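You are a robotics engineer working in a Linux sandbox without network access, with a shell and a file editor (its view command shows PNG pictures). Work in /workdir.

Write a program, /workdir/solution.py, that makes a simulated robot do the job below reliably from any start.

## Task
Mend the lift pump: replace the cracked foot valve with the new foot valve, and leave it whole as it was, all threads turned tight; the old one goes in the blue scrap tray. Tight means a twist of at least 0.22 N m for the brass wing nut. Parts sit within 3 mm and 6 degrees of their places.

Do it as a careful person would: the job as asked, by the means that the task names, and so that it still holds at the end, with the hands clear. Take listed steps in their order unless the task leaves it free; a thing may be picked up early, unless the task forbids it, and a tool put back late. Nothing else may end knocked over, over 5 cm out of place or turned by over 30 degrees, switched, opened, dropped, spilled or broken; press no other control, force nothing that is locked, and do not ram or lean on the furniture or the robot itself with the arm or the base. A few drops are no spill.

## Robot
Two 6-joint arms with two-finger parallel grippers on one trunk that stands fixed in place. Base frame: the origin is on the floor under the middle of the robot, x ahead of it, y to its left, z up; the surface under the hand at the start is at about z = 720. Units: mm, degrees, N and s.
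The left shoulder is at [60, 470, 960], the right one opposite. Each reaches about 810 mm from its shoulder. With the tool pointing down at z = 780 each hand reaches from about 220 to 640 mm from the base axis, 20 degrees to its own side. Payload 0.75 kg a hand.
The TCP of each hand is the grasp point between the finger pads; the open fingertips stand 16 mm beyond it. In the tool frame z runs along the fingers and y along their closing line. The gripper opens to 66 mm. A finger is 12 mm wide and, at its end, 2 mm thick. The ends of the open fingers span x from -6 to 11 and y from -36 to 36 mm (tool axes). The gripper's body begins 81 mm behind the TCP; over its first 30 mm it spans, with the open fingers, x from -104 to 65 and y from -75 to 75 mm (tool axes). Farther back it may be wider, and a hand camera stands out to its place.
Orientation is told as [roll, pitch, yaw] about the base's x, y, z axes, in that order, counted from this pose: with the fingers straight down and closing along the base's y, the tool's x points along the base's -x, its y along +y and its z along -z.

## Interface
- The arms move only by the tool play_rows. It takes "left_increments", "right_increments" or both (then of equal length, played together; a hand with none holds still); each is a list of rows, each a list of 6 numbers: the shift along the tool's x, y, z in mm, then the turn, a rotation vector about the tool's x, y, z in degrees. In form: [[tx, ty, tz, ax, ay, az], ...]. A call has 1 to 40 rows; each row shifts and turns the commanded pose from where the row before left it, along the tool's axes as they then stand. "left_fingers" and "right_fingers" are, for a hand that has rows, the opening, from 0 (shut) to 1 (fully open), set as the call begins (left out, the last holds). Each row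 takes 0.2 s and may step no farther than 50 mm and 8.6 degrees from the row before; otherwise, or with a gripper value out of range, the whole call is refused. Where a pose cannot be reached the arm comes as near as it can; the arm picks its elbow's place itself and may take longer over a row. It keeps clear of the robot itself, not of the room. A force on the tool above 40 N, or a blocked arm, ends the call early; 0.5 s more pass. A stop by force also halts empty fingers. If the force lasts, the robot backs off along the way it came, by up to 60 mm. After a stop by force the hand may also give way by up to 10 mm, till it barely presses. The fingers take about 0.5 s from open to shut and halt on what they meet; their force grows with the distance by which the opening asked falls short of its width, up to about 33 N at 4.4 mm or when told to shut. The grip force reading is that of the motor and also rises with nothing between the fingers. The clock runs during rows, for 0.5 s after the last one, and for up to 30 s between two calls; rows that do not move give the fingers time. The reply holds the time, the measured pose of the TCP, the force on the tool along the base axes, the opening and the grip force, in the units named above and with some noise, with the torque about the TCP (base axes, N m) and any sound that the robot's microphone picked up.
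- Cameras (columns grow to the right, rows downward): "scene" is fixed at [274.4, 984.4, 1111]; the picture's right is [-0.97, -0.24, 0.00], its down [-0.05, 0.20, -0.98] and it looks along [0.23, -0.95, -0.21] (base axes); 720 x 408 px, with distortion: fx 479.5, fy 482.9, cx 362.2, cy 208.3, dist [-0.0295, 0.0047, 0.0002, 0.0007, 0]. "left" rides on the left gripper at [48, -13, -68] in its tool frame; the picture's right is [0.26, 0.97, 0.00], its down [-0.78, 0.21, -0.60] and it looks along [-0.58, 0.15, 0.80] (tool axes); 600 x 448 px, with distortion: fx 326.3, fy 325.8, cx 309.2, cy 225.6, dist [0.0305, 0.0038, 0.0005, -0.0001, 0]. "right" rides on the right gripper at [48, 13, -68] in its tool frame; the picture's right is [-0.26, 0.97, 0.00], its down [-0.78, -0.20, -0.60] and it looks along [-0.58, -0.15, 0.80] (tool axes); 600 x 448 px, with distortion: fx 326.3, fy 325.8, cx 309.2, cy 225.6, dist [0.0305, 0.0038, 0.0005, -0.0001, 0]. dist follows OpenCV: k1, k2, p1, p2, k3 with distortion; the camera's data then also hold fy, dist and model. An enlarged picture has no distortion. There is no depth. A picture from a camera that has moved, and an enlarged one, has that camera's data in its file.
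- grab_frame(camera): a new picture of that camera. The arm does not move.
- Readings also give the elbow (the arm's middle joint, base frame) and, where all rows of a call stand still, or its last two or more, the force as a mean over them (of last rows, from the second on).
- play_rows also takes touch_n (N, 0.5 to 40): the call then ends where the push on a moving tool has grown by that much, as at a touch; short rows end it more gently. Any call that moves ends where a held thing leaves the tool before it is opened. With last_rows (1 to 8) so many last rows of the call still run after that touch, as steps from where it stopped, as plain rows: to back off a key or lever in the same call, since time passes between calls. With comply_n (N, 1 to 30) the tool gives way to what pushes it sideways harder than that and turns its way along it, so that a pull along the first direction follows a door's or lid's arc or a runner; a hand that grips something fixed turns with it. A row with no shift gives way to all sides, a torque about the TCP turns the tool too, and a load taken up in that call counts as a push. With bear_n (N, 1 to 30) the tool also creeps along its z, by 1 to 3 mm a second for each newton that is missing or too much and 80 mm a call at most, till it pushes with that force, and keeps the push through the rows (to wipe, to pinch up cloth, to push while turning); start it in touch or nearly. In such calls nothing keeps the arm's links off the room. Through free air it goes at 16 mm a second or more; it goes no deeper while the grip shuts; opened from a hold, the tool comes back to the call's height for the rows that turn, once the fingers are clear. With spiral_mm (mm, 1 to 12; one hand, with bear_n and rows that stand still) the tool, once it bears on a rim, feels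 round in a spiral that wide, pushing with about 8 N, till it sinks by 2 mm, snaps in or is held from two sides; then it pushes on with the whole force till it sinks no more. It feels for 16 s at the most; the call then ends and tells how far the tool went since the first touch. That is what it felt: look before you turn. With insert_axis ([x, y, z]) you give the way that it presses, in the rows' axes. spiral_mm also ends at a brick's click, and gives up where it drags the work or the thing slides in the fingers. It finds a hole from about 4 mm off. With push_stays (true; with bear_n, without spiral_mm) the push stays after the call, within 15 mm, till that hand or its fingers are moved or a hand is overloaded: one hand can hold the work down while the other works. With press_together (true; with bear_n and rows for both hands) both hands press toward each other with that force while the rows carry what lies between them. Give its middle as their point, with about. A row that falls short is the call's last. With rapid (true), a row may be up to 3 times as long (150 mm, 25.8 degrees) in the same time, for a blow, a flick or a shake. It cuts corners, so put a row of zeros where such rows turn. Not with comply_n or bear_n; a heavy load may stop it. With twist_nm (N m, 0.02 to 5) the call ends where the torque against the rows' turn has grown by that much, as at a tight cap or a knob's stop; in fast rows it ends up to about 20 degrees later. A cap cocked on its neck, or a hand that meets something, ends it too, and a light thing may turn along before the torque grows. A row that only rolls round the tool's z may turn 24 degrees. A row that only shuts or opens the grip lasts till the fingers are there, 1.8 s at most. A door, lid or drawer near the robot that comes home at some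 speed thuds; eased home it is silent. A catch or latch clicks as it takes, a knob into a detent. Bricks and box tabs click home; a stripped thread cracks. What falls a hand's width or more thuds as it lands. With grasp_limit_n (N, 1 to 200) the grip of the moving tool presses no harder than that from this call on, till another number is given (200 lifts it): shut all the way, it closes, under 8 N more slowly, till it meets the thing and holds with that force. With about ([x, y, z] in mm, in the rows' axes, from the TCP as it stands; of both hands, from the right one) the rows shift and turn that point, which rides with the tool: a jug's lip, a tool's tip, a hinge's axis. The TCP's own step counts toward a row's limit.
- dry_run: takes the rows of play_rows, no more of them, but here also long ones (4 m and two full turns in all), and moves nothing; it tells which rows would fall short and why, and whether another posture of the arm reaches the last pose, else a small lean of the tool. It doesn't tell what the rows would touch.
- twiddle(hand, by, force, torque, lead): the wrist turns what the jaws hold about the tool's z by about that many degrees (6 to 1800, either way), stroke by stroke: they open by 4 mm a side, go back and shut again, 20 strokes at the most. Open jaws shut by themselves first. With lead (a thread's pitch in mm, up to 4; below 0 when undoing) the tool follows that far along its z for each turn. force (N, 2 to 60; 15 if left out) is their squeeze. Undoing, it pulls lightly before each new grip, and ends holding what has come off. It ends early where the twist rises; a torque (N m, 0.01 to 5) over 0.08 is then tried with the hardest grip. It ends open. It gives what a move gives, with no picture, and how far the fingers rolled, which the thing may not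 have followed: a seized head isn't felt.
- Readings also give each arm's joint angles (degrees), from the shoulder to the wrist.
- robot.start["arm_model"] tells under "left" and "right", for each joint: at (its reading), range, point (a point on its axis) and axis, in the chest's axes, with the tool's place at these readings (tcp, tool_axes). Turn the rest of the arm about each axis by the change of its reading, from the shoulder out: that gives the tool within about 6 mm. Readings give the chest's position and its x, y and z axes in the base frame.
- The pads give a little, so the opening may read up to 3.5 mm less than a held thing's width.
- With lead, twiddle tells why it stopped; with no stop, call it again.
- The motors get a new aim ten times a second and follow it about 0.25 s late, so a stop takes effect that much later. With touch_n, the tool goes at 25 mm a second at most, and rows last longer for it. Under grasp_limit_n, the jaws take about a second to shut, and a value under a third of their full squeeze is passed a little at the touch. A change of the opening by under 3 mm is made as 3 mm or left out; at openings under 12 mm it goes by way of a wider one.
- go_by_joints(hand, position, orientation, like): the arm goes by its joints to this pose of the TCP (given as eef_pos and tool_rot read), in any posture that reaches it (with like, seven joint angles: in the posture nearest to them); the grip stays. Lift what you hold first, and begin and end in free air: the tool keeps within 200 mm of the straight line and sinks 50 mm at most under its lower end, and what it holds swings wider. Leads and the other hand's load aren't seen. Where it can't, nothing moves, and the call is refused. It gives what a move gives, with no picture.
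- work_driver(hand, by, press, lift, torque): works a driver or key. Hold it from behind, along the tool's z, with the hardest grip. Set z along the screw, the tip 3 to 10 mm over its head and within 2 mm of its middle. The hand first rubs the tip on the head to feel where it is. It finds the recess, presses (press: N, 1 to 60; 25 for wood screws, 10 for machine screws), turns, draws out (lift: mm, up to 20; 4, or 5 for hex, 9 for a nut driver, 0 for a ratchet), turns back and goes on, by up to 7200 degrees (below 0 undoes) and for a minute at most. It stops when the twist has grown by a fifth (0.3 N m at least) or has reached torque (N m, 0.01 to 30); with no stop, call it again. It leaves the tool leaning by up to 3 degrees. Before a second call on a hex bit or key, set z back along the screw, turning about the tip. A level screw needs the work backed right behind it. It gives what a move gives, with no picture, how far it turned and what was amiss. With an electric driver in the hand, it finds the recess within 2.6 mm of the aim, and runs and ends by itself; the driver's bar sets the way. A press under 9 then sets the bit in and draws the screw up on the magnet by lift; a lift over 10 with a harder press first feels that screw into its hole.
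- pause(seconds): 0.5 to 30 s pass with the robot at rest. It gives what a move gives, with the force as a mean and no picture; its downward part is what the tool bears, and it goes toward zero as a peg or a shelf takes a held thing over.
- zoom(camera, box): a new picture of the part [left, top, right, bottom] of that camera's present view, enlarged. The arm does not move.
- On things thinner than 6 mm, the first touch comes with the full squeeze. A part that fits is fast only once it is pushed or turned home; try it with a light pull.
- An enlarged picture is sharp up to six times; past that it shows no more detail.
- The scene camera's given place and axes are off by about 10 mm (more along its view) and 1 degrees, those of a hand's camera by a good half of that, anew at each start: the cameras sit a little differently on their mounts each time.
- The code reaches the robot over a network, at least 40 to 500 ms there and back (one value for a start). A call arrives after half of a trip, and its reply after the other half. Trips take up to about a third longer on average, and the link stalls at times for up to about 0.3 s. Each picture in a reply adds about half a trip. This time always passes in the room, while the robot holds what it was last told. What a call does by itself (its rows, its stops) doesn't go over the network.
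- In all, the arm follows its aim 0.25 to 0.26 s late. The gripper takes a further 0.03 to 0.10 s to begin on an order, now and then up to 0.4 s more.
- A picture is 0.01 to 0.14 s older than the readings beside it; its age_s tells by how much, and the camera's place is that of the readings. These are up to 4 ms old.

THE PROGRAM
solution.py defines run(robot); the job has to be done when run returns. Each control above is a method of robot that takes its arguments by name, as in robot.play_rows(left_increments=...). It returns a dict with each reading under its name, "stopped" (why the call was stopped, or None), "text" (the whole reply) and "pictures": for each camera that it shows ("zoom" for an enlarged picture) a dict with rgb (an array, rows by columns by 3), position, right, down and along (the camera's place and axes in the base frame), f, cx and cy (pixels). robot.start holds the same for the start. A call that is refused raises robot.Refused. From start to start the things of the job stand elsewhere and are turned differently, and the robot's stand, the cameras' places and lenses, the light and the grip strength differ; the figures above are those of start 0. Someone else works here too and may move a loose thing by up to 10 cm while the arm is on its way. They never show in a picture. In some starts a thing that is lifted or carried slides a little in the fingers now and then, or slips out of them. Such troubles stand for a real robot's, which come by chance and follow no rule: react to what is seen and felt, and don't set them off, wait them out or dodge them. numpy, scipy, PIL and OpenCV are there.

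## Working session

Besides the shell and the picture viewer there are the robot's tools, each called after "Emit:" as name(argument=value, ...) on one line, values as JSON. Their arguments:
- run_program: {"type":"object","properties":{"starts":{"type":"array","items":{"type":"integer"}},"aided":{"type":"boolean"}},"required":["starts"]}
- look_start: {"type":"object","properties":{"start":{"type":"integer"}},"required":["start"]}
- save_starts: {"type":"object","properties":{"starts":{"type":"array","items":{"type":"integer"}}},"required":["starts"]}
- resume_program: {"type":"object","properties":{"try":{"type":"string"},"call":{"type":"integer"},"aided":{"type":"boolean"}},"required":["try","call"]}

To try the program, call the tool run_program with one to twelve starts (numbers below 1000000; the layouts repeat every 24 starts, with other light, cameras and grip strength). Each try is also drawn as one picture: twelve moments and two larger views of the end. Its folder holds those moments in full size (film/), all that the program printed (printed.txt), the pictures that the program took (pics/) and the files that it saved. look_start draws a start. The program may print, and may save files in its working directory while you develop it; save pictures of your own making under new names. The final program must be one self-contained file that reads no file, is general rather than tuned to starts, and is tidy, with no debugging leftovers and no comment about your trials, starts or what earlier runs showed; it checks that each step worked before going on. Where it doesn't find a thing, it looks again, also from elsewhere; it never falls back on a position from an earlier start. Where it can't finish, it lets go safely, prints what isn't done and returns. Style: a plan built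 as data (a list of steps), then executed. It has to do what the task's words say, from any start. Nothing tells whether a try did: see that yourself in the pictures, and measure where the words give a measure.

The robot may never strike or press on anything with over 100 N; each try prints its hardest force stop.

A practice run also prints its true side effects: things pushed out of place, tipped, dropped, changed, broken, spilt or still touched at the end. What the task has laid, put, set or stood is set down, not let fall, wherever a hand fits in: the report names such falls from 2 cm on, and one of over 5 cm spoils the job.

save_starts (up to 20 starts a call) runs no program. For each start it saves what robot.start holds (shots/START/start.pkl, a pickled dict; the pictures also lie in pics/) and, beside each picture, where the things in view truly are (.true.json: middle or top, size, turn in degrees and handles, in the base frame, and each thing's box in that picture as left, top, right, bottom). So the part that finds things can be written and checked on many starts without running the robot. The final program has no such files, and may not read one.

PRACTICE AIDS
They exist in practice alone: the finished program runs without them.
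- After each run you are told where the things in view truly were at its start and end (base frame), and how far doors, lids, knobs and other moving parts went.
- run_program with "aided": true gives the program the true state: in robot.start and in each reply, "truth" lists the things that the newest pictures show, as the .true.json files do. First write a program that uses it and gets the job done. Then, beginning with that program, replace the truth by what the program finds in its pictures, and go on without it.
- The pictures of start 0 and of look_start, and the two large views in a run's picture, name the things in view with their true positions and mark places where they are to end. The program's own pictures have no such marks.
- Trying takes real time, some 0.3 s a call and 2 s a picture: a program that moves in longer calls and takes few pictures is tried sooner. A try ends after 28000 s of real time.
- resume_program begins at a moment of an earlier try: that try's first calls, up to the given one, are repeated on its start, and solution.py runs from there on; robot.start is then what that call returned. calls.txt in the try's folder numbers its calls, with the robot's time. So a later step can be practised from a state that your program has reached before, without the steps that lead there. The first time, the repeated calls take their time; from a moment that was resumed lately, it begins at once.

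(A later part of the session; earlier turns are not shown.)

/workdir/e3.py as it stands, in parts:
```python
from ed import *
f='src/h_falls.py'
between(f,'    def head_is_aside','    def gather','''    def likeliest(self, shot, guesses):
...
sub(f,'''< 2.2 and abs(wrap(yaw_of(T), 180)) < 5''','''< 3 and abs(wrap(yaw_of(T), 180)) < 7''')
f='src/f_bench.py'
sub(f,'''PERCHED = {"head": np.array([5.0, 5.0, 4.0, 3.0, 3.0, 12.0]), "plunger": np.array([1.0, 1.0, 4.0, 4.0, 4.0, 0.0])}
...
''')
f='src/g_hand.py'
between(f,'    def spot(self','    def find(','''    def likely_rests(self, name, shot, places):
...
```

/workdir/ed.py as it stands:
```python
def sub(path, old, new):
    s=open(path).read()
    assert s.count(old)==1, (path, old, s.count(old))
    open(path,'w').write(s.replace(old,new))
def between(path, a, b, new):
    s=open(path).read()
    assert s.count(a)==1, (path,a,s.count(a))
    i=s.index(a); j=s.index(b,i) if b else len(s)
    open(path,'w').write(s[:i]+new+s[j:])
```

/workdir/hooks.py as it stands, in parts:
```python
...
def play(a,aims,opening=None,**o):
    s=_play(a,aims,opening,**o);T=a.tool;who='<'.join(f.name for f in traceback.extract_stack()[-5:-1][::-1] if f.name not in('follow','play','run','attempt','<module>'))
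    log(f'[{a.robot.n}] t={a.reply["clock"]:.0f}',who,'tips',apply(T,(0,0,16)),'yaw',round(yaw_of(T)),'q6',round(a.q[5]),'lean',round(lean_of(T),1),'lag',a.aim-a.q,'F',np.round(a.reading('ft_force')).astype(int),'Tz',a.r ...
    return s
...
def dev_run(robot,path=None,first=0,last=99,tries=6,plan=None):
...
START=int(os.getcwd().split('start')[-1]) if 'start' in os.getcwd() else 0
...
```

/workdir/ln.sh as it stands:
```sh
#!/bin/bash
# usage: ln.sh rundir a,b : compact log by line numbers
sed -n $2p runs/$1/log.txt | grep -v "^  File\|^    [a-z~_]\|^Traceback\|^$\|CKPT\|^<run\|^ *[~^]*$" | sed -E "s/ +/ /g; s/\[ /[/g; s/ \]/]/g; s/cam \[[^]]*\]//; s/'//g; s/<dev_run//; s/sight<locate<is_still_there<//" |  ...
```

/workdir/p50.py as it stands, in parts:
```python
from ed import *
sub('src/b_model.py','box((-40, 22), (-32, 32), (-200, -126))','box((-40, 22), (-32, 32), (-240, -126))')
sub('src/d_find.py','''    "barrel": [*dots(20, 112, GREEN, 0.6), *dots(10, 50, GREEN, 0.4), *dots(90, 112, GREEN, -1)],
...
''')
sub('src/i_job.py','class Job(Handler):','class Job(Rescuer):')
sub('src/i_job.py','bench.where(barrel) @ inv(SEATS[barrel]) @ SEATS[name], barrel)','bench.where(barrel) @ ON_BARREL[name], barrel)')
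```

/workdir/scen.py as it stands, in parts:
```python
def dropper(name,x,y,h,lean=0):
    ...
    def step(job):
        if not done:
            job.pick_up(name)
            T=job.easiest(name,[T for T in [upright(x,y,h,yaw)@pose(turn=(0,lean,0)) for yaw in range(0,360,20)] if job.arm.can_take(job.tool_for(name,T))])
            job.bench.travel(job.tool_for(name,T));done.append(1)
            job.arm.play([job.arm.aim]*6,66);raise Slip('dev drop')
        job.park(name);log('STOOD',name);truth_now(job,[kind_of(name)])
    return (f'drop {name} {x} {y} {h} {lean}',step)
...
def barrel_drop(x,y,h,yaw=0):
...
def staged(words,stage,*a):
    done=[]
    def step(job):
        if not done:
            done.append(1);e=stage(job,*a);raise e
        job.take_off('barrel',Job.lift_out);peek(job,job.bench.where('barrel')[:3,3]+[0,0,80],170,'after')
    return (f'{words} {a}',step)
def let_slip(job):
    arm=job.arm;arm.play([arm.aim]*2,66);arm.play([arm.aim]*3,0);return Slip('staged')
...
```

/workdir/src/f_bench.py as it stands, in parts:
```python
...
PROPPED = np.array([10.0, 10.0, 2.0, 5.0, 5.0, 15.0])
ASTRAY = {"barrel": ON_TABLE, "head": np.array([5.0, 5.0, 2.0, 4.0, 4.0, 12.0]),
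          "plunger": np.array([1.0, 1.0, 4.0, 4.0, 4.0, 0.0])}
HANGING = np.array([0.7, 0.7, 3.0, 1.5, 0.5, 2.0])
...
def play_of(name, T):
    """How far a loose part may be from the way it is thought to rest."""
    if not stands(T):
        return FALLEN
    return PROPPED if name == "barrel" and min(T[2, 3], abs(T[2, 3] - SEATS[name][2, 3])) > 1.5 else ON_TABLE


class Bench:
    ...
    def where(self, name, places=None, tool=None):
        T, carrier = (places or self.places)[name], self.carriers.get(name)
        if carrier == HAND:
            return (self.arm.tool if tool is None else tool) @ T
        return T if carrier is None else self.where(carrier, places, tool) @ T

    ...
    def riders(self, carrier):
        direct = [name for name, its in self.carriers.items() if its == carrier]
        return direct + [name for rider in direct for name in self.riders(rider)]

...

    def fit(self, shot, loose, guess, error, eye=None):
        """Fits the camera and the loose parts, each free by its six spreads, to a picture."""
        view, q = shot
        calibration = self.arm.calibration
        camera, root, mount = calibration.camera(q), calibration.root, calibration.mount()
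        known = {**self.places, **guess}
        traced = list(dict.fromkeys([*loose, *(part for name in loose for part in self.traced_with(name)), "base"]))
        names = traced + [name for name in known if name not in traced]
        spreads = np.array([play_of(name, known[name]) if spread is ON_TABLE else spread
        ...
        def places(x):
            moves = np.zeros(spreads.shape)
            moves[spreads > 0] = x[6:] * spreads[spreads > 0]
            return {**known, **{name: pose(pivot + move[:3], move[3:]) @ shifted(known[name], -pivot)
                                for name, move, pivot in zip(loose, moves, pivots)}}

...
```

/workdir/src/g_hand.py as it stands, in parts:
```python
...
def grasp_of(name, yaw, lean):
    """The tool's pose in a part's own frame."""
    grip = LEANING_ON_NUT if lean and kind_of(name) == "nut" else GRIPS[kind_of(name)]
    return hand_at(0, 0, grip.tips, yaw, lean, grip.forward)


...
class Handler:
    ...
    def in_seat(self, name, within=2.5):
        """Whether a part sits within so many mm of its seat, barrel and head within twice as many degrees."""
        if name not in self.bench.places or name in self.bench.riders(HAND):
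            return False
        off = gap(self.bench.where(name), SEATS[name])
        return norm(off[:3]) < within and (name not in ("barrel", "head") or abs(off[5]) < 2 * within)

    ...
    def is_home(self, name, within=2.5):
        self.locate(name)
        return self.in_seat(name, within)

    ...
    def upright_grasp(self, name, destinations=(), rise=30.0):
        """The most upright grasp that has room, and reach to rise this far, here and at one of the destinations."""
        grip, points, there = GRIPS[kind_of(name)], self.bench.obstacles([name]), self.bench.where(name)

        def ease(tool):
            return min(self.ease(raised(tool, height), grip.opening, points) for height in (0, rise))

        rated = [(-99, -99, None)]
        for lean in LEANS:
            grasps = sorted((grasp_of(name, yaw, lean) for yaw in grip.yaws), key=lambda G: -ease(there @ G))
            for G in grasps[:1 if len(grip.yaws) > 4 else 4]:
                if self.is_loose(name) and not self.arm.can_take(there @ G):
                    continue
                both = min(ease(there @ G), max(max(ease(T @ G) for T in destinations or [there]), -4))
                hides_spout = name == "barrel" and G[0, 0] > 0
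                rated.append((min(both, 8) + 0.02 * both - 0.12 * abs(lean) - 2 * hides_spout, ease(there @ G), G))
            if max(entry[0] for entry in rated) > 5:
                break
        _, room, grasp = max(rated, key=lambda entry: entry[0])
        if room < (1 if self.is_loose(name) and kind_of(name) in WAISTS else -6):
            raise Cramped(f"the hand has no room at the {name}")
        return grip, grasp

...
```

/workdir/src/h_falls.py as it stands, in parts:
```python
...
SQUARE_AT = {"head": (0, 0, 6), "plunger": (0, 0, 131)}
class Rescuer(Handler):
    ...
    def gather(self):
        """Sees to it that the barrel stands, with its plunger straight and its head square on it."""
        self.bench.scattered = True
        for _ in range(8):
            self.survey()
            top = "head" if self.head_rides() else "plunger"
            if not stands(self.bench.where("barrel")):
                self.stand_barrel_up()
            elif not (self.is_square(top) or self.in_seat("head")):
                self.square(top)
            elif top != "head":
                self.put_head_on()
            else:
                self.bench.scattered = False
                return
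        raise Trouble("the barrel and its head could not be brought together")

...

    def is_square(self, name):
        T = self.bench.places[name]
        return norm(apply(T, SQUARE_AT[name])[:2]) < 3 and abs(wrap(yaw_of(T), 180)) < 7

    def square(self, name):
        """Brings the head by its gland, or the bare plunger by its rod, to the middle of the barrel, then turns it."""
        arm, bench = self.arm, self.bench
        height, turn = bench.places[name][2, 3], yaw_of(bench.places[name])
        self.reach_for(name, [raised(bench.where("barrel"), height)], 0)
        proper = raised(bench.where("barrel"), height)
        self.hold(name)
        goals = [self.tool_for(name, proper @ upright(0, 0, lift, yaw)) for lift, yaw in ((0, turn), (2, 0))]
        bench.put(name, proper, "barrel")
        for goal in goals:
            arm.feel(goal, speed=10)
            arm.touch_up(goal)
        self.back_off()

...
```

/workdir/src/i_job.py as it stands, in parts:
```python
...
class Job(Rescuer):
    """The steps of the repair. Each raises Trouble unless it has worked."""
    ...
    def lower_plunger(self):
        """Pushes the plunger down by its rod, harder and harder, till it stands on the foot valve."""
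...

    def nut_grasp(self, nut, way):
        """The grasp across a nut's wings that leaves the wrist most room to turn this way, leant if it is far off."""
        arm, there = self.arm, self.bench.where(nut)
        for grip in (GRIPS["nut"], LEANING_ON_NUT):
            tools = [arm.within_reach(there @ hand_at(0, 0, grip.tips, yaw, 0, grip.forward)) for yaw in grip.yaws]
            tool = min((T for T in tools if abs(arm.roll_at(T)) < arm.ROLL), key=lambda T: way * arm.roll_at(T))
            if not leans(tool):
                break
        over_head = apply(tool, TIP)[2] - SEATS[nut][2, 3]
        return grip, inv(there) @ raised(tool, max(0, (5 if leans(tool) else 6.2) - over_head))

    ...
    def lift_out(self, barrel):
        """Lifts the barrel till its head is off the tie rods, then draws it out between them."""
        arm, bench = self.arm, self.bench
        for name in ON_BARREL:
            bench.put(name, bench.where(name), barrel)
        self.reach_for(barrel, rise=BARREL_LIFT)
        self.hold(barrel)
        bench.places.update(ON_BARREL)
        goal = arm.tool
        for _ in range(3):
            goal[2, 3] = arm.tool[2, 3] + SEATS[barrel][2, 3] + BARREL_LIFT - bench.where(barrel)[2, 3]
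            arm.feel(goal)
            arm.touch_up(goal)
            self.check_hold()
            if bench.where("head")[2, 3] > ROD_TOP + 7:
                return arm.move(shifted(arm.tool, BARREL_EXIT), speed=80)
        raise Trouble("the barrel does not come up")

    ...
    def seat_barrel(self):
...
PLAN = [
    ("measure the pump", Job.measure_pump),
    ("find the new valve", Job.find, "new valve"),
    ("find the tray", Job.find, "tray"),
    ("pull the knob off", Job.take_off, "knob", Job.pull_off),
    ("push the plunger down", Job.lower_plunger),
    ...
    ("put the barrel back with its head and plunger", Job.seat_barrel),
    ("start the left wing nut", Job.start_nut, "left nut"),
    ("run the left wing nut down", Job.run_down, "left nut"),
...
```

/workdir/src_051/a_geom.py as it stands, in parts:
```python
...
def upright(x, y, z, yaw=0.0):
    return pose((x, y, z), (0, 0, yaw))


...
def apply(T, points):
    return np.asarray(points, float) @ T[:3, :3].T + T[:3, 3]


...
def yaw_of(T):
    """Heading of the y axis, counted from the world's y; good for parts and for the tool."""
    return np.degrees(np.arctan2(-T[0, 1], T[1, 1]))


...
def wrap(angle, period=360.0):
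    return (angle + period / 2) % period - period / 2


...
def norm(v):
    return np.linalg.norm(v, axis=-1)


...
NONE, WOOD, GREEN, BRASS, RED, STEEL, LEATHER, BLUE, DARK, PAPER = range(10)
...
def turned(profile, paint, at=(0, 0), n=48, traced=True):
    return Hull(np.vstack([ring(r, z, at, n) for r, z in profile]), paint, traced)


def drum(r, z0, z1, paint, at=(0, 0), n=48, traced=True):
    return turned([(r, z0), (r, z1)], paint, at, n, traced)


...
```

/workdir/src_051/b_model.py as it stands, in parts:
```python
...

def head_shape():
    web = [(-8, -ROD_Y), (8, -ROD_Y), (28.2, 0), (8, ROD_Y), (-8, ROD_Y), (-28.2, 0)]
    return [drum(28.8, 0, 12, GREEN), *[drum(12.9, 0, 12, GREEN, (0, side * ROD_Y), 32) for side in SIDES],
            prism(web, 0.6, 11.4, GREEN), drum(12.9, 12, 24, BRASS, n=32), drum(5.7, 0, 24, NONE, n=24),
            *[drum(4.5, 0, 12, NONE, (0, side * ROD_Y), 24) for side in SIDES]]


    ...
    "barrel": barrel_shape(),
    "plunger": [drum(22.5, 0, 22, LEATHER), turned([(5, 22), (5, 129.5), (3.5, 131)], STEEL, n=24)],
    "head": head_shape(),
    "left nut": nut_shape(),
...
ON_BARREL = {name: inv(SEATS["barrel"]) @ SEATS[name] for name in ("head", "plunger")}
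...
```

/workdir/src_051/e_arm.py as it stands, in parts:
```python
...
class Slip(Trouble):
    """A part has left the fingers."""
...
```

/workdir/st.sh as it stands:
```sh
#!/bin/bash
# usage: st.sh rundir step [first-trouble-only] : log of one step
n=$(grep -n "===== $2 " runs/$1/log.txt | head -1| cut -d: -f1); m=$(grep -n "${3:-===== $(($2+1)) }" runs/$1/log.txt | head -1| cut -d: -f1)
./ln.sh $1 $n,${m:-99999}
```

```bash
cd /workdir && python - <<'E'
from ed import *
sub('src/b_model.py','''    "plunger": [drum(22.5, 0, 22, LEATHER), turned([(5, 22), (5, 129.5), (3.5, 131)], STEEL, n=24)],
''','''    "plunger": plunger_shape(),
''')
sub('src/b_model.py','''def head_shape():''','''def plunger_shape():
    """Only the upper half of its rod ever comes out of the dark."""
    return [drum(22.5, 0, 22, LEATHER, traced=False), drum(5, 22, 66, STEEL, n=24, traced=False),
            turned([(5, 65), (5, 129.5), (3.5, 131)], STEEL, n=24)]


def head_shape():''')
sub('src/f_bench.py','''"plunger": np.array([1.0, 1.0, 4.0, 4.0, 4.0, 0.0])}''','''"plunger": np.array([1.0, 1.0, 1.5, 3.0, 3.0, 0.0])}''')
sub('src/f_bench.py','''    def fit(self, shot, loose, guess, error, eye=None):''','''    def midway(self, name):
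        """Where, in a part's own frame, fingers go round it: halfway to the head, if that rides on it askew."""
        head = self.places["head"] if "head" in self.riders(name) else np.eye(4)
        return upright(*head[:2, 3] / 2, 0, yaw_of(head) / 2)

    def fit(self, shot, loose, guess, error, eye=None):''')
sub('src/g_hand.py','''        rated = [(-99, -99, None)]
''','''        rated, middle = [(-99, -99, None)], self.bench.midway(name)
''')
sub('src/g_hand.py','''sorted((grasp_of(name, yaw, lean) for''','''sorted((middle @ grasp_of(name, yaw, lean) for''')
sub('src/i_job.py','''        bench.places.update(ON_BARREL)
''','''        head = bench.places["head"]
        bench.places["head"] = upright(*head[:2, 3], ON_BARREL["head"][2, 3], yaw_of(head))
''')
sub('src/h_falls.py','''            elif not (self.is_square(top) or self.in_seat("head")):
''','''            elif self.is_askew(top):
''')
between('src/h_falls.py','    def is_square(self, name):','    def square(self, name):','''    def is_askew(self, name):
        """Whether the head or the plunger needs squaring. A barrel that is propped on the pump is taken as it is."""
        T = self.bench.places[name]
        if self.in_seat("head") or play_of("barrel", self.bench.where("barrel")) is PROPPED:
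            return False
        return norm(apply(T, SQUARE_AT[name])[:2]) > 6 or abs(wrap(yaw_of(T), 180)) > 13

''')
sub('src/i_job.py','''    def nut_grasp(self, nut, way):''','''    def check_plunger(self):
        if not self.is_home("plunger"):
            self.lower_plunger()

    def nut_grasp(self, nut, way):''')
sub('src/i_job.py','''    ("start the left wing nut",''','''    ("see that the plunger is down", Job.check_plunger),
    ("start the left wing nut",''')
E
cat > plan.py <<'E'
def E(*a): return [staged('exit',s_exit,*a)]
def T(*a): return [PLAN[7],staged('table',s_table,*a)]
def Hd(*a): return [staged('head',s_head,*a)]
def B(*a): return PLAN[7:10]+[barrel_drop(*a)]
S={124:E(-12),125:E(-16),126:E(-20),128:E(-30),129:E(-45),130:E(-80),131:T(None,0,100),132:Hd(40,-20,100),343:E(-12)}
S={k:v+PLAN[8:11] for k,v in S.items()}|{133:B(0,0,76),134:B(-100,0,79),135:B(-8,2,78)}
def run(robot): dev_run(robot,plan=PLAN[:7]+S[START]+[PLAN[11]],tries=5)
E
sed -i "s/job.arm.play(\[job.arm.aim\]\*6,66);raise Slip('dev drop')\n        job.seat_barrel()/XX/" scen.py; python - <<'E'
from ed import *
sub('/workdir/scen.py','''            job.arm.play([job.arm.aim]*6,66);raise Slip('dev drop')
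        job.seat_barrel()''','''            raise let_slip(job)
        job.seat_barrel()''')
E
./mk.sh; python -c "import solution"; cp -r src src_055
```

```text
(no output)
```

Emit:
run_program(starts=[124,125,126,128,129,130,131,132,133,134,135,343], aided=true)

```text
start 124: the program ran to its end; ended at 927 s after 494 calls; force stops 0; side effects: none; picture: runs/055_start124/film.png
truly, at the start (base frame, mm): new foot valve middle [381.0, 291.0, 732.0], turned -120.0 degrees; pump barrel middle [532.0, 280.0, 810.0], turned -90.0 degrees; pump head middle [555.0, 280.0, 872.0], turned -90.0 degrees; brass wing nut middle [555.0, 332.0, 884.0], turned -90.0 degrees; brass wing nut middle [555.0, 228.0, 884.0], turned -90.0 degrees; red pump knob middle [555.0, 280.0, 913.0], turned -90.0 degrees; blue scrap tray top [480.0, -40.0, 724.0], turned -90.0 degrees; brass bush middle [375.0, -546.0, 731.0], turned -90.0 degrees; brass bush middle [445.0, -540.0, 731.0], turned -90.0 degrees; pale roller middle [570.0, -547.0, 793.0], turned -90.0 degrees; brass bush middle [375.0, -614.0, 731.0], turned -90.0 degrees; brass bush middle [445.0, -608.0, 731.0], turned -90.0 degrees; pale roller middle [570.0, -625.0, 793.0], turned -90.0 degrees; brass bush middle [445.0, -676.0, 731.0], turned -90.0 degrees; brass bush middle [375.0, -682.0, 731.0], turned -90.0 degrees; roller holder middle [570.0, -625.0, 734.0], turned -90.0 degrees
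truly, at the end (base frame, mm): new foot valve middle [555.0, 280.0, 767.0], turned -126.0 degrees; pump barrel middle [532.0, 278.0, 811.0], turned -90.0 degrees; pump plunger middle [555.0, 279.0, 844.0], turned -90.0 degrees; pump head middle [555.0, 279.0, 873.0], turned -90.0 degrees; brass wing nut middle [519.0, 451.0, 733.0], turned -26.0 degrees; brass wing nut middle [462.0, 124.0, 733.0], turned -64.0 degrees; red pump knob middle [425.0, 397.0, 738.0], turned -80.0 degrees; cracked foot valve middle [484.0, -23.0, 736.0], turned -103.0 degrees; blue scrap tray top [480.0, -40.0, 724.0], turned -90.0 degrees; leaflet middle [778.0, 355.0, 853.0], turned -90.0 degrees; brass bush middle [375.0, -546.0, 731.0], turned -90.0 degrees; brass bush middle [445.0, -540.0, 731.0], turned -90.0 degrees; pale roller middle [570.0, -547.0, 793.0], turned -90.0 degrees; brass bush middle [375.0, -614.0, 731.0], turned -90.0 degrees; brass bush middle [445.0, -608.0, 731.0], turned -90.0 degrees; pale roller middle [570.0, -625.0, 793.0], turned -90.0 degrees
trouble 6 a part slipped out of the fingers
trouble 7 staged
done

start 125: the program ran to its end; ended at 912 s after 518 calls; force stops 0; side effects: none; picture: runs/055_start125/film.png
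truly, at the start (base frame, mm): new foot valve middle [348.0, 363.0, 732.0], turned -8.0 degrees; pump barrel middle [482.0, 330.0, 810.0], turned -90.0 degrees; pump head middle [505.0, 330.0, 872.0], turned -90.0 degrees; brass wing nut middle [505.0, 382.0, 884.0], turned -90.0 degrees; brass wing nut middle [505.0, 278.0, 884.0], turned -90.0 degrees; red pump knob middle [505.0, 330.0, 913.0], turned -90.0 degrees; blue scrap tray top [430.0, 10.0, 724.0], turned -90.0 degrees; pale roller middle [520.0, -497.0, 793.0], turned -90.0 degrees; brass bush middle [395.0, -490.0, 731.0], turned -90.0 degrees; pale roller middle [520.0, -575.0, 793.0], turned -90.0 degrees; brass bush middle [325.0, -496.0, 731.0], turned -90.0 degrees; brass bush middle [395.0, -558.0, 731.0], turned -90.0 degrees; brass bush middle [325.0, -564.0, 731.0], turned -90.0 degrees; dark king roller middle [520.0, -653.0, 805.0], turned -90.0 degrees; brass bush middle [395.0, -626.0, 731.0], turned -90.0 degrees; roller holder middle [520.0, -575.0, 734.0], turned -90.0 degrees
truly, at the end (base frame, mm): new foot valve middle [504.0, 330.0, 767.0], turned -18.0 degrees; pump barrel middle [480.0, 331.0, 810.0], turned -90.0 degrees; pump plunger middle [504.0, 331.0, 844.0], turned -90.0 degrees; pump head middle [504.0, 330.0, 872.0], turned -90.0 degrees; brass wing nut middle [471.0, 504.0, 733.0], turned -11.0 degrees; brass wing nut middle [474.0, 154.0, 733.0], turned -59.0 degrees; red pump knob middle [370.0, 216.0, 738.0], turned -110.0 degrees; cracked foot valve middle [429.0, 22.0, 736.0], turned -106.0 degrees; blue scrap tray top [430.0, 10.0, 724.0], turned -90.0 degrees; pale roller middle [520.0, -497.0, 793.0], turned -90.0 degrees; leaflet middle [751.0, 221.0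, 853.0], turned -94.0 degrees; brass bush middle [395.0, -490.0, 731.0], turned -90.0 degrees; pale roller middle [520.0, -575.0, 793.0], turned -90.0 degrees; brass bush middle [325.0, -496.0, 731.0], turned -90.0 degrees; brass bush middle [395.0, -558.0, 731.0], turned -90.0 degrees; brass bush middle [325.0, -564.0, 731.0], turned -90.0 degrees
trouble 7 staged
trouble 7 the barrel is not in the fingers as it should be
done

start 126: the program ran to its end; ended at 893 s after 478 calls; force stops 0; side effects: none; picture: runs/055_start126/film.png
truly, at the start (base frame, mm): new foot valve middle [339.0, 378.0, 732.0], turned 66.0 degrees; pump barrel middle [482.0, 330.0, 810.0], turned -90.0 degrees; pump plunger middle [505.0, 330.0, 844.0], turned -90.0 degrees; pump head middle [505.0, 330.0, 872.0], turned -90.0 degrees; brass wing nut middle [505.0, 382.0, 884.0], turned -90.0 degrees; brass wing nut middle [505.0, 278.0, 884.0], turned -90.0 degrees; red pump knob middle [505.0, 330.0, 913.0], turned -90.0 degrees; blue scrap tray top [430.0, 10.0, 724.0], turned -90.0 degrees; pale roller middle [520.0, -497.0, 793.0], turned -90.0 degrees; brass bush middle [395.0, -490.0, 731.0], turned -90.0 degrees; pale roller middle [520.0, -575.0, 793.0], turned -90.0 degrees; brass bush middle [325.0, -496.0, 731.0], turned -90.0 degrees; brass bush middle [395.0, -558.0, 731.0], turned -90.0 degrees; brass bush middle [325.0, -564.0, 731.0], turned -90.0 degrees; dark king roller middle [520.0, -653.0, 805.0], turned -90.0 degrees; brass bush middle [395.0, -626.0, 731.0], turned -90.0 degrees
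truly, at the end (base frame, mm): new foot valve middle [505.0, 331.0, 767.0], turned 52.0 degrees; pump barrel middle [482.0, 329.0, 810.0], turned -89.0 degrees; pump plunger middle [506.0, 329.0, 844.0], turned -89.0 degrees; pump head middle [505.0, 330.0, 872.0], turned -90.0 degrees; brass wing nut middle [470.0, 507.0, 733.0], turned -35.0 degrees; brass wing nut middle [475.0, 152.0, 733.0], turned -59.0 degrees; red pump knob middle [369.0, 215.0, 738.0], turned -110.0 degrees; cracked foot valve middle [435.0, 8.0, 736.0], turned -106.0 degrees; blue scrap tray top [430.0, 10.0, 724.0], turned -90.0 degrees; leaflet middle [722.0, 311.0, 853.0], turned -96.0 degrees; pale roller middle [520.0, -497.0, 793.0], turned -90.0 degrees; brass bush middle [395.0, -490.0, 731.0], turned -90.0 degrees; pale roller middle [520.0, -575.0, 793.0], turned -90.0 degrees; brass bush middle [325.0, -496.0, 731.0], turned -90.0 degrees; brass bush middle [395.0, -558.0, 731.0], turned -90.0 degrees; brass bush middle [325.0, -564.0, 731.0], turned -90.0 degrees
trouble 7 staged
done

start 128: the program ran to its end; ended at 1204 s after 587 calls; force stops 0; side effects: none; picture: runs/055_start128/film.png
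truly, at the start (base frame, mm): new foot valve middle [297.0, 396.0, 732.0], turned -133.0 degrees; pump barrel middle [532.0, 280.0, 810.0], turned -90.0 degrees; pump head middle [555.0, 280.0, 872.0], turned -90.0 degrees; brass wing nut middle [555.0, 332.0, 884.0], turned -90.0 degrees; brass wing nut middle [555.0, 228.0, 884.0], turned -90.0 degrees; red pump knob middle [555.0, 280.0, 913.0], turned -90.0 degrees; blue scrap tray top [480.0, -40.0, 724.0], turned -90.0 degrees; brass bush middle [375.0, -546.0, 731.0], turned -90.0 degrees; brass bush middle [445.0, -540.0, 731.0], turned -90.0 degrees; pale roller middle [570.0, -547.0, 793.0], turned -90.0 degrees; brass bush middle [375.0, -614.0, 731.0], turned -90.0 degrees; brass bush middle [445.0, -608.0, 731.0], turned -90.0 degrees; pale roller middle [570.0, -625.0, 793.0], turned -90.0 degrees; brass bush middle [445.0, -676.0, 731.0], turned -90.0 degrees; brass bush middle [375.0, -682.0, 731.0], turned -90.0 degrees; roller holder middle [570.0, -625.0, 734.0], turned -90.0 degrees
truly, at the end (base frame, mm): new foot valve middle [555.0, 281.0, 767.0], turned 124.0 degrees; pump barrel middle [532.0, 282.0, 810.0], turned -90.0 degrees; pump plunger middle [554.0, 281.0, 845.0], turned -88.0 degrees; pump head middle [554.0, 280.0, 872.0], turned 90.0 degrees; brass wing nut middle [517.0, 457.0, 733.0], turned -19.0 degrees; brass wing nut middle [461.0, 122.0, 733.0], turned -99.0 degrees; red pump knob middle [416.0, 405.0, 738.0], turned -79.0 degrees; cracked foot valve middle [487.0, -27.0, 736.0], turned -106.0 degrees; blue scrap tray top [480.0, -40.0, 724.0], turned -90.0 degrees; leaflet middle [778.0, 407.0, 853.0], turned -87.0 degrees; brass bush middle [375.0, -546.0,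 731.0], turned -90.0 degrees; brass bush middle [445.0, -540.0, 731.0], turned -90.0 degrees; pale roller middle [570.0, -547.0, 793.0], turned -90.0 degrees; brass bush middle [375.0, -614.0, 731.0], turned -90.0 degrees; brass bush middle [445.0, -608.0, 731.0], turned -90.0 degrees; pale roller middle [570.0, -625.0, 793.0], turned -90.0 degrees
trouble 7 staged
done

start 129: the program ran to its end; ended at 881 s after 454 calls; force stops 0; side effects: none; picture: runs/055_start129/film.png
truly, at the start (base frame, mm): new foot valve middle [301.0, 359.0, 732.0], turned -111.0 degrees; pump barrel middle [432.0, 330.0, 810.0], turned -90.0 degrees; pump head middle [455.0, 330.0, 872.0], turned -90.0 degrees; brass wing nut middle [455.0, 382.0, 884.0], turned -90.0 degrees; brass wing nut middle [455.0, 278.0, 884.0], turned -90.0 degrees; red pump knob middle [455.0, 330.0, 913.0], turned -90.0 degrees; blue scrap tray top [380.0, 10.0, 724.0], turned -90.0 degrees; blue scrap tray middle [380.0, 10.0, 734.0], turned -90.0 degrees; leaflet middle [645.0, 438.0, 853.0], turned -87.0 degrees
truly, at the end (base frame, mm): pump barrel middle [432.0, 331.0, 810.0], turned -90.0 degrees; pump plunger middle [454.0, 330.0, 845.0], turned -85.0 degrees; pump head middle [454.0, 330.0, 872.0], turned -90.0 degrees; brass wing nut middle [459.0, 567.0, 733.0], turned -15.0 degrees; brass wing nut middle [422.0, 151.0, 733.0], turned -70.0 degrees; red pump knob middle [396.0, 506.0, 738.0], turned -61.0 degrees; cracked foot valve middle [380.0, 24.0, 736.0], turned -106.0 degrees; blue scrap tray top [380.0, 10.0, 724.0], turned -90.0 degrees; leaflet middle [645.0, 438.0, 853.0], turned -87.0 degrees; pale roller middle [470.0, -497.0, 793.0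], turned -90.0 degrees; pale roller middle [470.0, -575.0, 793.0], turned -90.0 degrees; brass bush middle [345.0, -490.0, 731.0], turned -90.0 degrees; brass bush middle [345.0, -558.0, 731.0], turned -90.0 degrees; dark king roller middle [470.0, -653.0, 805.0], turned -90.0 degrees; roller holder middle [470.0, -575.0, 734.0], turned -90.0 degrees; brass bush middle [345.0, -626.0, 731.0], turned -90.0 degrees
trouble 7 staged
done

start 130: the program ran to its end; ended at 1125 s after 536 calls; force stops 0; side effects: none; picture: runs/055_start130/film.png
truly, at the start (base frame, mm): new foot valve middle [262.0, 393.0, 732.0], turned 23.0 degrees; pump barrel middle [482.0, 330.0, 810.0], turned -90.0 degrees; pump plunger middle [505.0, 330.0, 844.0], turned -90.0 degrees; pump head middle [505.0, 330.0, 872.0], turned -90.0 degrees; brass wing nut middle [505.0, 382.0, 884.0], turned -90.0 degrees; brass wing nut middle [505.0, 278.0, 884.0], turned -90.0 degrees; red pump knob middle [505.0, 330.0, 913.0], turned -90.0 degrees; blue scrap tray top [430.0, 10.0, 724.0], turned -90.0 degrees; pale roller middle [520.0, -497.0, 793.0], turned -90.0 degrees; brass bush middle [395.0, -490.0, 731.0], turned -90.0 degrees; pale roller middle [520.0, -575.0, 793.0], turned -90.0 degrees; brass bush middle [325.0, -496.0, 731.0], turned -90.0 degrees; brass bush middle [395.0, -558.0, 731.0], turned -90.0 degrees; brass bush middle [325.0, -564.0, 731.0], turned -90.0 degrees; dark king roller middle [520.0, -653.0, 805.0], turned -90.0 degrees; brass bush middle [395.0, -626.0, 731.0], turned -90.0 degrees
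truly, at the end (base frame, mm): new foot valve middle [504.0, 331.0, 768.0], turned 103.0 degrees; pump barrel middle [483.0, 331.0, 812.0], turned -90.0 degrees; pump plunger middle [506.0, 331.0, 845.0], turned -92.0 degrees; pump head middle [505.0, 331.0, 874.0], turned -90.0 degrees; brass wing nut middle [468.0, 510.0, 733.0], turned -14.0 degrees; brass wing nut middle [472.0, 152.0, 733.0], turned -59.0 degrees; red pump knob middle [367.0, 446.0, 738.0], turned -29.0 degrees; cracked foot valve middle [433.0, -2.0, 736.0], turned -105.0 degrees; blue scrap tray top [430.0, 10.0, 724.0], turned -90.0 degrees; leaflet middle [711.0, 250.0, 853.0], turned -91.0 degrees; pale roller middle [520.0, -497.0, 793.0], turned -90.0 degrees; brass bush middle [395.0, -490.0, 731.0], turned -90.0 degrees; pale roller middle [520.0, -575.0, 793.0], turned -90.0 degrees; brass bush middle [325.0, -496.0, 731.0], turned -90.0 degrees; brass bush middle [395.0, -558.0, 731.0], turned -90.0 degrees; brass bush middle [325.0, -564.0, 731.0], turned -90.0 degrees
trouble 7 staged
trouble 10 the barrel is not in the fingers as it should be
trouble 10 the barrel is not in the fingers as it should be
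done

start 131: the program ran to its end; ended at 732 s after 380 calls; force stops 0; side effects: none; picture: runs/055_start131/film.png
truly, at the start (base frame, mm): new foot valve middle [363.0, 324.0, 732.0], turned 148.0 degrees; pump barrel middle [482.0, 330.0, 810.0], turned -90.0 degrees; pump head middle [505.0, 330.0, 872.0], turned -90.0 degrees; brass wing nut middle [505.0, 382.0, 884.0], turned -90.0 degrees; brass wing nut middle [505.0, 278.0, 884.0], turned -90.0 degrees; red pump knob middle [505.0, 330.0, 913.0], turned -90.0 degrees; blue scrap tray top [430.0, 10.0, 724.0], turned -90.0 degrees; pale roller middle [520.0, -497.0, 793.0], turned -90.0 degrees; brass bush middle [395.0, -490.0, 731.0], turned -90.0 degrees; pale roller middle [520.0, -575.0, 793.0], turned -90.0 degrees; brass bush middle [325.0, -496.0, 731.0], turned -90.0 degrees; brass bush middle [395.0, -558.0, 731.0], turned -90.0 degrees; brass bush middle [325.0, -564.0, 731.0], turned -90.0 degrees; dark king roller middle [520.0, -653.0, 805.0], turned -90.0 degrees; brass bush middle [395.0, -626.0, 731.0], turned -90.0 degrees; roller holder middle [520.0, -575.0, 734.0], turned -90.0 degrees
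truly, at the end (base frame, mm): new foot valve middle [505.0, 331.0, 768.0], turned 141.0 degrees; pump barrel middle [483.0, 330.0, 813.0], turned -89.0 degrees; pump plunger middle [506.0, 330.0, 845.0], turned -89.0 degrees; pump head middle [505.0, 330.0, 875.0], turned -90.0 degrees; brass wing nut middle [469.0, 507.0, 733.0], turned -20.0 degrees; brass wing nut middle [474.0, 153.0, 733.0], turned -63.0 degrees; red pump knob middle [366.0, 448.0, 738.0], turned -88.0 degrees; cracked foot valve middle [439.0, 10.0, 736.0], turned -105.0 degrees; blue scrap tray top [430.0, 10.0, 724.0], turned -90.0 degrees; leaflet middle [719.0, 256.0, 853.0], turned -97.0 degrees; pale roller middle [520.0, -497.0, 793.0], turned -90.0 degrees; brass bush middle [395.0, -490.0, 731.0], turned -90.0 degrees; pale roller middle [520.0, -575.0, 793.0], turned -90.0 degrees; brass bush middle [325.0, -496.0, 731.0], turned -90.0 degrees; brass bush middle [395.0, -558.0, 731.0], turned -90.0 degrees; brass bush middle [325.0, -564.0, 731.0], turned -90.0 degrees
trouble 8 staged
done

start 132: the program ran to its end; ended at 776 s after 442 calls; force stops 0; side effects: none; picture: runs/055_start132/film.png
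truly, at the start (base frame, mm): new foot valve middle [426.0, 270.0, 732.0], turned -95.0 degrees; pump barrel middle [532.0, 280.0, 810.0], turned -90.0 degrees; pump head middle [555.0, 280.0, 872.0], turned -90.0 degrees; brass wing nut middle [555.0, 332.0, 884.0], turned -90.0 degrees; brass wing nut middle [555.0, 228.0, 884.0], turned -90.0 degrees; red pump knob middle [555.0, 280.0, 913.0], turned -90.0 degrees; blue scrap tray top [480.0, -40.0, 724.0], turned -90.0 degrees; brass bush middle [375.0, -546.0, 731.0], turned -90.0 degrees; brass bush middle [445.0, -540.0, 731.0], turned -90.0 degrees; pale roller middle [570.0, -547.0, 793.0], turned -90.0 degrees; brass bush middle [375.0, -614.0, 731.0], turned -90.0 degrees; brass bush middle [445.0, -608.0, 731.0], turned -90.0 degrees; pale roller middle [570.0, -625.0, 793.0], turned -90.0 degrees; brass bush middle [445.0, -676.0, 731.0], turned -90.0 degrees; brass bush middle [375.0, -682.0, 731.0], turned -90.0 degrees; roller holder middle [570.0, -625.0, 734.0], turned -90.0 degrees
truly, at the end (base frame, mm): new foot valve middle [555.0, 281.0, 767.0], turned 5.0 degrees; pump barrel middle [531.0, 281.0, 810.0], turned -91.0 degrees; pump plunger middle [554.0, 280.0, 845.0], turned -91.0 degrees; pump head middle [555.0, 280.0, 872.0], turned -90.0 degrees; brass wing nut middle [518.0, 452.0, 733.0], turned -22.0 degrees; brass wing nut middle [462.0, 124.0, 733.0], turned -59.0 degrees; red pump knob middle [418.0, 399.0, 738.0], turned -82.0 degrees; cracked foot valve middle [488.0, -28.0, 736.0], turned -106.0 degrees; blue scrap tray top [480.0, -40.0, 724.0], turned -90.0 degrees; leaflet middle [742.0, 141.0, 853.0], turned -96.0 degrees; brass bush middle [375.0, -546.0, 731.0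], turned -90.0 degrees; brass bush middle [445.0, -540.0, 731.0], turned -90.0 degrees; pale roller middle [570.0, -547.0, 793.0], turned -90.0 degrees; brass bush middle [375.0, -614.0, 731.0], turned -90.0 degrees; brass bush middle [445.0, -608.0, 731.0], turned -90.0 degrees; pale roller middle [570.0, -625.0, 793.0], turned -90.0 degrees
trouble 7 staged
done

start 133: the program ran to its end; ended at 710 s after 413 calls; force stops 0; side effects: none; picture: runs/055_start133/film.png
truly, at the start (base frame, mm): new foot valve middle [328.0, 413.0, 732.0], turned 40.0 degrees; pump barrel middle [432.0, 330.0, 810.0], turned -90.0 degrees; pump head middle [455.0, 330.0, 872.0], turned -90.0 degrees; brass wing nut middle [455.0, 382.0, 884.0], turned -90.0 degrees; brass wing nut middle [455.0, 278.0, 884.0], turned -90.0 degrees; red pump knob middle [455.0, 330.0, 913.0], turned -90.0 degrees; blue scrap tray top [380.0, 10.0, 724.0], turned -90.0 degrees; blue scrap tray middle [380.0, 10.0, 734.0], turned -90.0 degrees
truly, at the end (base frame, mm): pump barrel middle [432.0, 329.0, 810.0], turned -91.0 degrees; pump plunger middle [456.0, 329.0, 845.0], turned -90.0 degrees; pump head middle [456.0, 330.0, 872.0], turned -90.0 degrees; brass wing nut middle [459.0, 569.0, 733.0], turned -9.0 degrees; brass wing nut middle [423.0, 156.0, 733.0], turned -58.0 degrees; red pump knob middle [392.0, 504.0, 738.0], turned -59.0 degrees; cracked foot valve middle [382.0, 16.0, 736.0], turned -167.0 degrees; blue scrap tray top [380.0, 10.0, 724.0], turned -90.0 degrees; leaflet middle [681.0, 451.0, 853.0], turned -92.0 degrees; pale roller middle [470.0, -497.0, 793.0], turned -90.0 degrees; pale roller middle [470.0, -575.0, 793.0], turned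 -90.0 degrees; brass bush middle [345.0, -490.0, 731.0], turned -90.0 degrees; brass bush middle [345.0, -558.0, 731.0], turned -90.0 degrees; brass bush middle [275.0, -496.0, 731.0], turned -90.0 degrees; dark king roller middle [470.0, -653.0, 805.0], turned -90.0 degrees; brass bush middle [275.0, -564.0, 731.0], turned -90.0 degrees
trouble 10 staged
done

start 134: the program ran to its end; ended at 683 s after 416 calls; force stops 0; side effects: none; picture: runs/055_start134/film.png
truly, at the start (base frame, mm): new foot valve middle [335.0, 260.0, 732.0], turned 5.0 degrees; pump barrel middle [432.0, 280.0, 810.0], turned -90.0 degrees; pump plunger middle [455.0, 280.0, 844.0], turned -90.0 degrees; pump head middle [455.0, 280.0, 872.0], turned -90.0 degrees; brass wing nut middle [455.0, 332.0, 884.0], turned -90.0 degrees; brass wing nut middle [455.0, 228.0, 884.0], turned -90.0 degrees; red pump knob middle [455.0, 280.0, 913.0], turned -90.0 degrees; blue scrap tray top [380.0, -40.0, 724.0], turned -90.0 degrees; pale roller middle [470.0, -547.0, 793.0], turned -90.0 degrees; pale roller middle [470.0, -625.0, 793.0], turned -90.0 degrees; brass bush middle [345.0, -540.0, 731.0], turned -90.0 degrees; brass bush middle [275.0, -546.0, 731.0], turned -90.0 degrees; brass bush middle [345.0, -608.0, 731.0], turned -90.0 degrees; roller holder middle [470.0, -625.0, 734.0], turned -90.0 degrees; dark king roller middle [470.0, -703.0, 805.0], turned -90.0 degrees; brass bush middle [275.0, -614.0, 731.0], turned -90.0 degrees
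truly, at the end (base frame, mm): new foot valve middle [455.0, 280.0, 768.0], turned 83.0 degrees; pump barrel middle [430.0, 281.0, 810.0], turned -90.0 degrees; pump plunger middle [454.0, 280.0, 845.0], turned -89.0 degrees; pump head middle [454.0, 281.0, 872.0], turned -90.0 degrees; brass wing nut middle [418.0, 455.0, 733.0], turned -49.0 degrees; brass wing nut middle [423.0, 101.0, 733.0], turned -65.0 degrees; red pump knob middle [322.0, 164.0, 738.0], turned -114.0 degrees; cracked foot valve middle [378.0, -27.0, 736.0], turned -179.0 degrees; blue scrap tray top [380.0, -40.0, 724.0], turned -90.0 degrees; leaflet middle [673.0, 274.0, 853.0], turned -79.0 degrees; pale roller middle [470.0, -547.0, 793.0], turned -90.0 degrees; pale roller middle [470.0, -625.0, 793.0], turned -90.0 degrees; brass bush middle [345.0, -540.0, 731.0], turned -90.0 degrees; brass bush middle [275.0, -546.0, 731.0], turned -90.0 degrees; brass bush middle [345.0, -608.0, 731.0], turned -90.0 degrees; roller holder middle [470.0, -625.0, 734.0], turned -90.0 degrees
trouble 10 staged
done

start 135: the program ran to its end; ended at 813 s after 452 calls; force stops 0; side effects: none; picture: runs/055_start135/film.png
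truly, at the start (base frame, mm): new foot valve middle [353.0, 268.0, 732.0], turned 154.0 degrees; pump barrel middle [532.0, 280.0, 810.0], turned -90.0 degrees; pump head middle [555.0, 280.0, 872.0], turned -90.0 degrees; brass wing nut middle [555.0, 332.0, 884.0], turned -90.0 degrees; brass wing nut middle [555.0, 228.0, 884.0], turned -90.0 degrees; red pump knob middle [555.0, 280.0, 913.0], turned -90.0 degrees; blue scrap tray top [480.0, -40.0, 724.0], turned -90.0 degrees; brass bush middle [375.0, -546.0, 731.0], turned -90.0 degrees; brass bush middle [445.0, -540.0, 731.0], turned -90.0 degrees; pale roller middle [570.0, -547.0, 793.0], turned -90.0 degrees; brass bush middle [375.0, -614.0, 731.0], turned -90.0 degrees; brass bush middle [445.0, -608.0, 731.0], turned -90.0 degrees; pale roller middle [570.0, -625.0, 793.0], turned -90.0 degrees; brass bush middle [445.0, -676.0, 731.0], turned -90.0 degrees; brass bush middle [375.0, -682.0, 731.0], turned -90.0 degrees; roller holder middle [570.0, -625.0, 734.0], turned -90.0 degrees
truly, at the end (base frame, mm): pump barrel middle [530.0, 281.0, 810.0], turned -90.0 degrees; pump plunger middle [554.0, 281.0, 844.0], turned -90.0 degrees; pump head middle [554.0, 281.0, 872.0], turned -90.0 degrees; brass wing nut middle [518.0, 457.0, 733.0], turned -24.0 degrees; brass wing nut middle [461.0, 124.0, 733.0], turned -65.0 degrees; red pump knob middle [413.0, 399.0, 738.0], turned -84.0 degrees; cracked foot valve middle [482.0, -28.0, 736.0], turned -105.0 degrees; blue scrap tray top [480.0, -40.0, 724.0], turned -90.0 degrees; leaflet middle [743.0, 327.0, 853.0], turned -76.0 degrees; brass bush middle [375.0, -546.0, 731.0], turned -90.0 degrees; brass bush middle [445.0, -540.0, 731.0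], turned -90.0 degrees; pale roller middle [570.0, -547.0, 793.0], turned -90.0 degrees; brass bush middle [375.0, -614.0, 731.0], turned -90.0 degrees; brass bush middle [445.0, -608.0, 731.0], turned -90.0 degrees; pale roller middle [570.0, -625.0, 793.0], turned -90.0 degrees; brass bush middle [445.0, -676.0, 731.0], turned -90.0 degrees
trouble 10 staged
done

start 343: the program ran to its end; ended at 1110 s after 615 calls; force stops 0; side effects: none; picture: runs/055_start343/film.png
truly, at the start (base frame, mm): new foot valve middle [416.0, -46.0, 732.0], turned 129.0 degrees; pump barrel middle [539.0, -143.0, 810.0], turned -135.0 degrees; pump plunger middle [555.0, -159.0, 844.0], turned -135.0 degrees; pump head middle [555.0, -159.0, 872.0], turned -135.0 degrees; brass wing nut middle [592.0, -122.0, 884.0], turned -135.0 degrees; brass wing nut middle [518.0, -196.0, 884.0], turned -135.0 degrees; red pump knob middle [555.0, -159.0, 913.0], turned -135.0 degrees; blue scrap tray top [276.0, -332.0, 724.0], turned -135.0 degrees; blue scrap tray middle [276.0, -332.0, 734.0], turned -135.0 degrees
truly, at the end (base frame, mm): new foot valve middle [555.0, -159.0, 767.0], turned 88.0 degrees; pump barrel middle [538.0, -143.0, 810.0], turned -136.0 degrees; pump plunger middle [554.0, -160.0, 844.0], turned -139.0 degrees; pump head middle [554.0, -160.0, 872.0], turned -135.0 degrees; brass wing nut middle [389.0, -236.0, 733.0], turned -137.0 degrees; brass wing nut middle [416.0, -297.0, 733.0], turned -9.0 degrees; red pump knob middle [379.0, -144.0, 738.0], turned -118.0 degrees; cracked foot valve middle [291.0, -323.0, 736.0], turned -121.0 degrees; blue scrap tray top [276.0, -332.0, 724.0], turned -135.0 degrees;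 leaflet middle [793.0, -250.0, 853.0], turned -136.0 degrees; blue scrap tray middle [276.0, -332.0, 734.0], turned -135.0 degrees
trouble 7 staged
trouble 9 the fingers missed the new valve
trouble 9 the hand has no room at the new valve
done
```

```bash
cd /workdir; W=175 ./st.sh 055_start131 11 | tail -42 | grep -v "truth pump plunger"; echo; W=175 ./st.sh 055_start130 10 | tail -26 | grep -v "truth pump plunger"
```

```text
 head [-100.06 -3.04 181.59 0.3] tilt 0 [-0.01 0.]
 truth pump barrel [-122. -3.] z [81. 181.] yaw 0.0 tilt 0
 truth pump head [-100. -2.] z [181. 205.] yaw 0.0 tilt 0
[364] t=708 move<seat_barrel tips [0.84 -3.56 159.3] yaw -61 q6 -41 lean 0.4  F [-13 3 -7] Tz 0.08 w 55.5
[365] LOOK check_hold<line_up<thread_head<seat_barrel [barrel, head, base]  {barrel: (106, 99), head: (324, 238), plunger: (51, 26), base: (161, 152)} 0.3s
 barrel [-0.27 -1.58 79.31 -0.78] tilt 0 [-0.1 -0.36] hold [1.87 -0.75 95.94] [0.06 0.14]
 head [-0.8 -0.96 179.62 0.13] tilt 0 [0.1 0.05]
 truth pump barrel [-23. -1.] z [79. 179.] yaw 0.0 tilt 0
 truth pump head [-1. -1.] z [179. 203.] yaw 0.0 tilt 0
[366] t=712 settle<adjust<line_up tips [2.19 -3.85 148.82] yaw -62 q6 -42 lean 0.4  F [1 -1 -1] Tz 0.12 w 55.5
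[367] t=715 settle<adjust<line_up tips [1.73 -2.58 147.14] yaw -61 q6 -41 lean 0.6  F [-1 0 -2] Tz 0.1 w 55.5
[368] LOOK check_hold<line_up<thread_head<seat_barrel [barrel, head, base]  {barrel: (104, 92), head: (325, 235), plunger: (51, 29), base: (163, 152)} 0.3s
 barrel [0.09 -0.39 67.36 -0.77] tilt 1 [0.16 -0.51] hold [1.9 -0.68 95.86] [0.04 0.11]
 head [-0.02 -0.01 167.58 0.1] tilt 0 [0.31 -0.01]
 truth pump barrel [-23. 0.] z [67. 167.] yaw 0.0 tilt 0
 truth pump head [0. 0.] z [167. 191.] yaw 0.0 tilt 0
[369] t=717 feel<thread_head<seat_barrel tips [1.04 -2.52 135.66] yaw -61 q6 -41 lean 0.5  F [0 -1 -2] Tz 0.13 w 55.5
[370] LOOK head_is_threaded<thread_head<seat_barrel<run [head, base]  {head: (322, 242), base: (180, 139)} 0.3s
 head [-0.65 0.27 155.93 0.07] tilt 0 [0.1 0.03]
 truth pump head [-1. 1.] z [155. 179.] yaw 0.0 tilt 0
[371] t=720 feel<seat_barrel tips [1.68 -1.85 131.59] yaw -60 q6 -41 lean 0.5  F [1 0 -2] Tz -0.1 w 55.5
[372] t=721 feel<insert<seat_barrel tips [2.62 -2.66 124.81] yaw -60 q6 -41 lean 0.6  F [2 0 6] Tz -0.14 w 55.5
[373] t=723 bear<insert<seat_barrel tips [2.52 -2.35 123.09] yaw -60 q6 -40 lean 0.7  F [1 0 8] Tz -0.04 w 55.5
[374] LOOK check_hold<insert<seat_barrel<run [barrel, head, base]  {barrel: (101, 84), head: (316, 230), plunger: (54, 33), base: (242, 192)} 0.3s
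 barrel [0.98 -1.58 42.34 0.08] tilt 0 [0.29 0.35] hold [1.92 -1.37 95.63] [-0.15 1.03]
 head [0.43 -0.2 142.4 0.08] tilt 0 [0.15 0.24]
 truth pump barrel [-22. 0.] z [43. 143.] yaw 1.0 tilt 0
 truth pump head [0. 0.] z [143. 167.] yaw 0.0 tilt 0
[375] t=725 bear<relax<back_off<seat_barrel tips [2.01 -2.72 122.11] yaw -60 q6 -40 lean 0.8  F [3 -1 0] Tz -0.09 w 55.5
[376] t=727 grip<back_off<seat_barrel tips [1.79 -3.56 122.21] yaw -60 q6 -40 lean 0.7  F [-3 0 0] Tz 0.07 w 66.0
[377] t=730 move<back_off<seat_barrel tips [1.42 -2.89 172.92] yaw -60 q6 -40 lean 0.8  F [0 -1 -5] Tz 0.0 w 66.0
[378] LOOK sight<locate<is_home<seat_barrel [head, barrel, base]  {head: (239, 197), barrel: (57, 44), base: (156, 141)} 0.2s
 head [0.61 -0.24 141.32 0.02] tilt 0 [-0.04 0.05]
 truth pump head [0. 0.] z [143. 167.] yaw 0.0 tilt 0
[379] LOOK sight<locate<is_home<seat_barrel [barrel, head, base]  {barrel: (57, 48), head: (237, 198), base: (148, 137)} 0.6s
 barrel [0.65 -0.87 40.07 0.17] tilt 0 [0.1 -0.18]
 truth pump barrel [-22. 0.] z [43. 143.] yaw 1.0 tilt 0
===== 12 see that the plunger is down real 970

 truth pump barrel [-22. -1.] z [67. 168.] yaw 1.0 tilt 0
 truth pump head [1. 0.] z [167. 192.] yaw 0.0 tilt 0
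[525] t=1112 feel<thread_head<seat_barrel tips [2.41 -2.94 136.44] yaw -60 q6 -44 lean 0.3  F [2 -1 -2] Tz 0.1 w 55.4
[526] LOOK head_is_threaded<thread_head<seat_barrel<run [head, base]  {head: (336, 241), base: (32, 31)} 0.3s
 head [0.5 -0.02 156.32 -0.11] tilt 0 [0.13 -0.13]
 truth pump head [1. 0.] z [156. 180.] yaw 0.0 tilt 0
[527] t=1114 feel<seat_barrel tips [1.28 -2.02 131.17] yaw -61 q6 -45 lean 0.4  F [2 -1 -2] Tz 0.15 w 55.4
[528] t=1116 feel<insert<seat_barrel tips [1.61 -1.6 122.94] yaw -61 q6 -45 lean 0.4  F [1 -1 1] Tz 0.12 w 55.4
[529] t=1117 bear<insert<seat_barrel tips [1.75 -1.5 122.23] yaw -61 q6 -45 lean 0.4  F [7 -2 10] Tz 0.02 w 55.4
[530] LOOK check_hold<insert<seat_barrel<run [barrel, head, base]  {barrel: (52, 37), head: (340, 240), plunger: (56, 36), base: (68, 55)} 0.3s
 barrel [0.41 1.08 42.01 -0.15] tilt 0 [0.09 0.12] hold [2.35 -0.14 95.95] [0.37 0.26]
 head [-0.1 1.14 141.98 0.04] tilt 0 [0.06 -0.38]
 truth pump barrel [-22. 1.] z [42. 142.] yaw 0.0 tilt 0
 truth pump head [0. 1.] z [141. 166.] yaw 0.0 tilt 0
[531] t=1119 bear<relax<back_off<seat_barrel tips [1.49 -1.34 121.96] yaw -61 q6 -45 lean 0.4  F [4 0 0] Tz -0.05 w 55.4
[532] t=1121 grip<back_off<seat_barrel tips [1.85 -0.34 122.] yaw -61 q6 -45 lean 0.7  F [3 -1 0] Tz -0.09 w 65.9
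[533] t=1123 move<back_off<seat_barrel tips [0.4 1.27 173.16] yaw -61 q6 -45 lean 1.1  F [0 1 -5] Tz 0.11 w 65.9
[534] LOOK sight<locate<is_home<seat_barrel [head, barrel, base]  {head: (243, 213), barrel: (27, 27), base: (117, 112)} 0.2s
 head [0.31 0.55 140.78 -0.18] tilt 0 [-0. -0.11]
 truth pump head [0. 1.] z [141. 166.] yaw 0.0 tilt 0
[535] LOOK sight<locate<is_home<seat_barrel [barrel, head, base]  {barrel: (31, 30), head: (239, 213), base: (118, 109)} 0.2s
 barrel [-0.46 0.11 40. -0.96] tilt 0 [-0.11 0.02]
 truth pump barrel [-22. 1.] z [42. 142.] yaw 0.0 tilt 0
===== 11 see that the plunger is down real 1537
```

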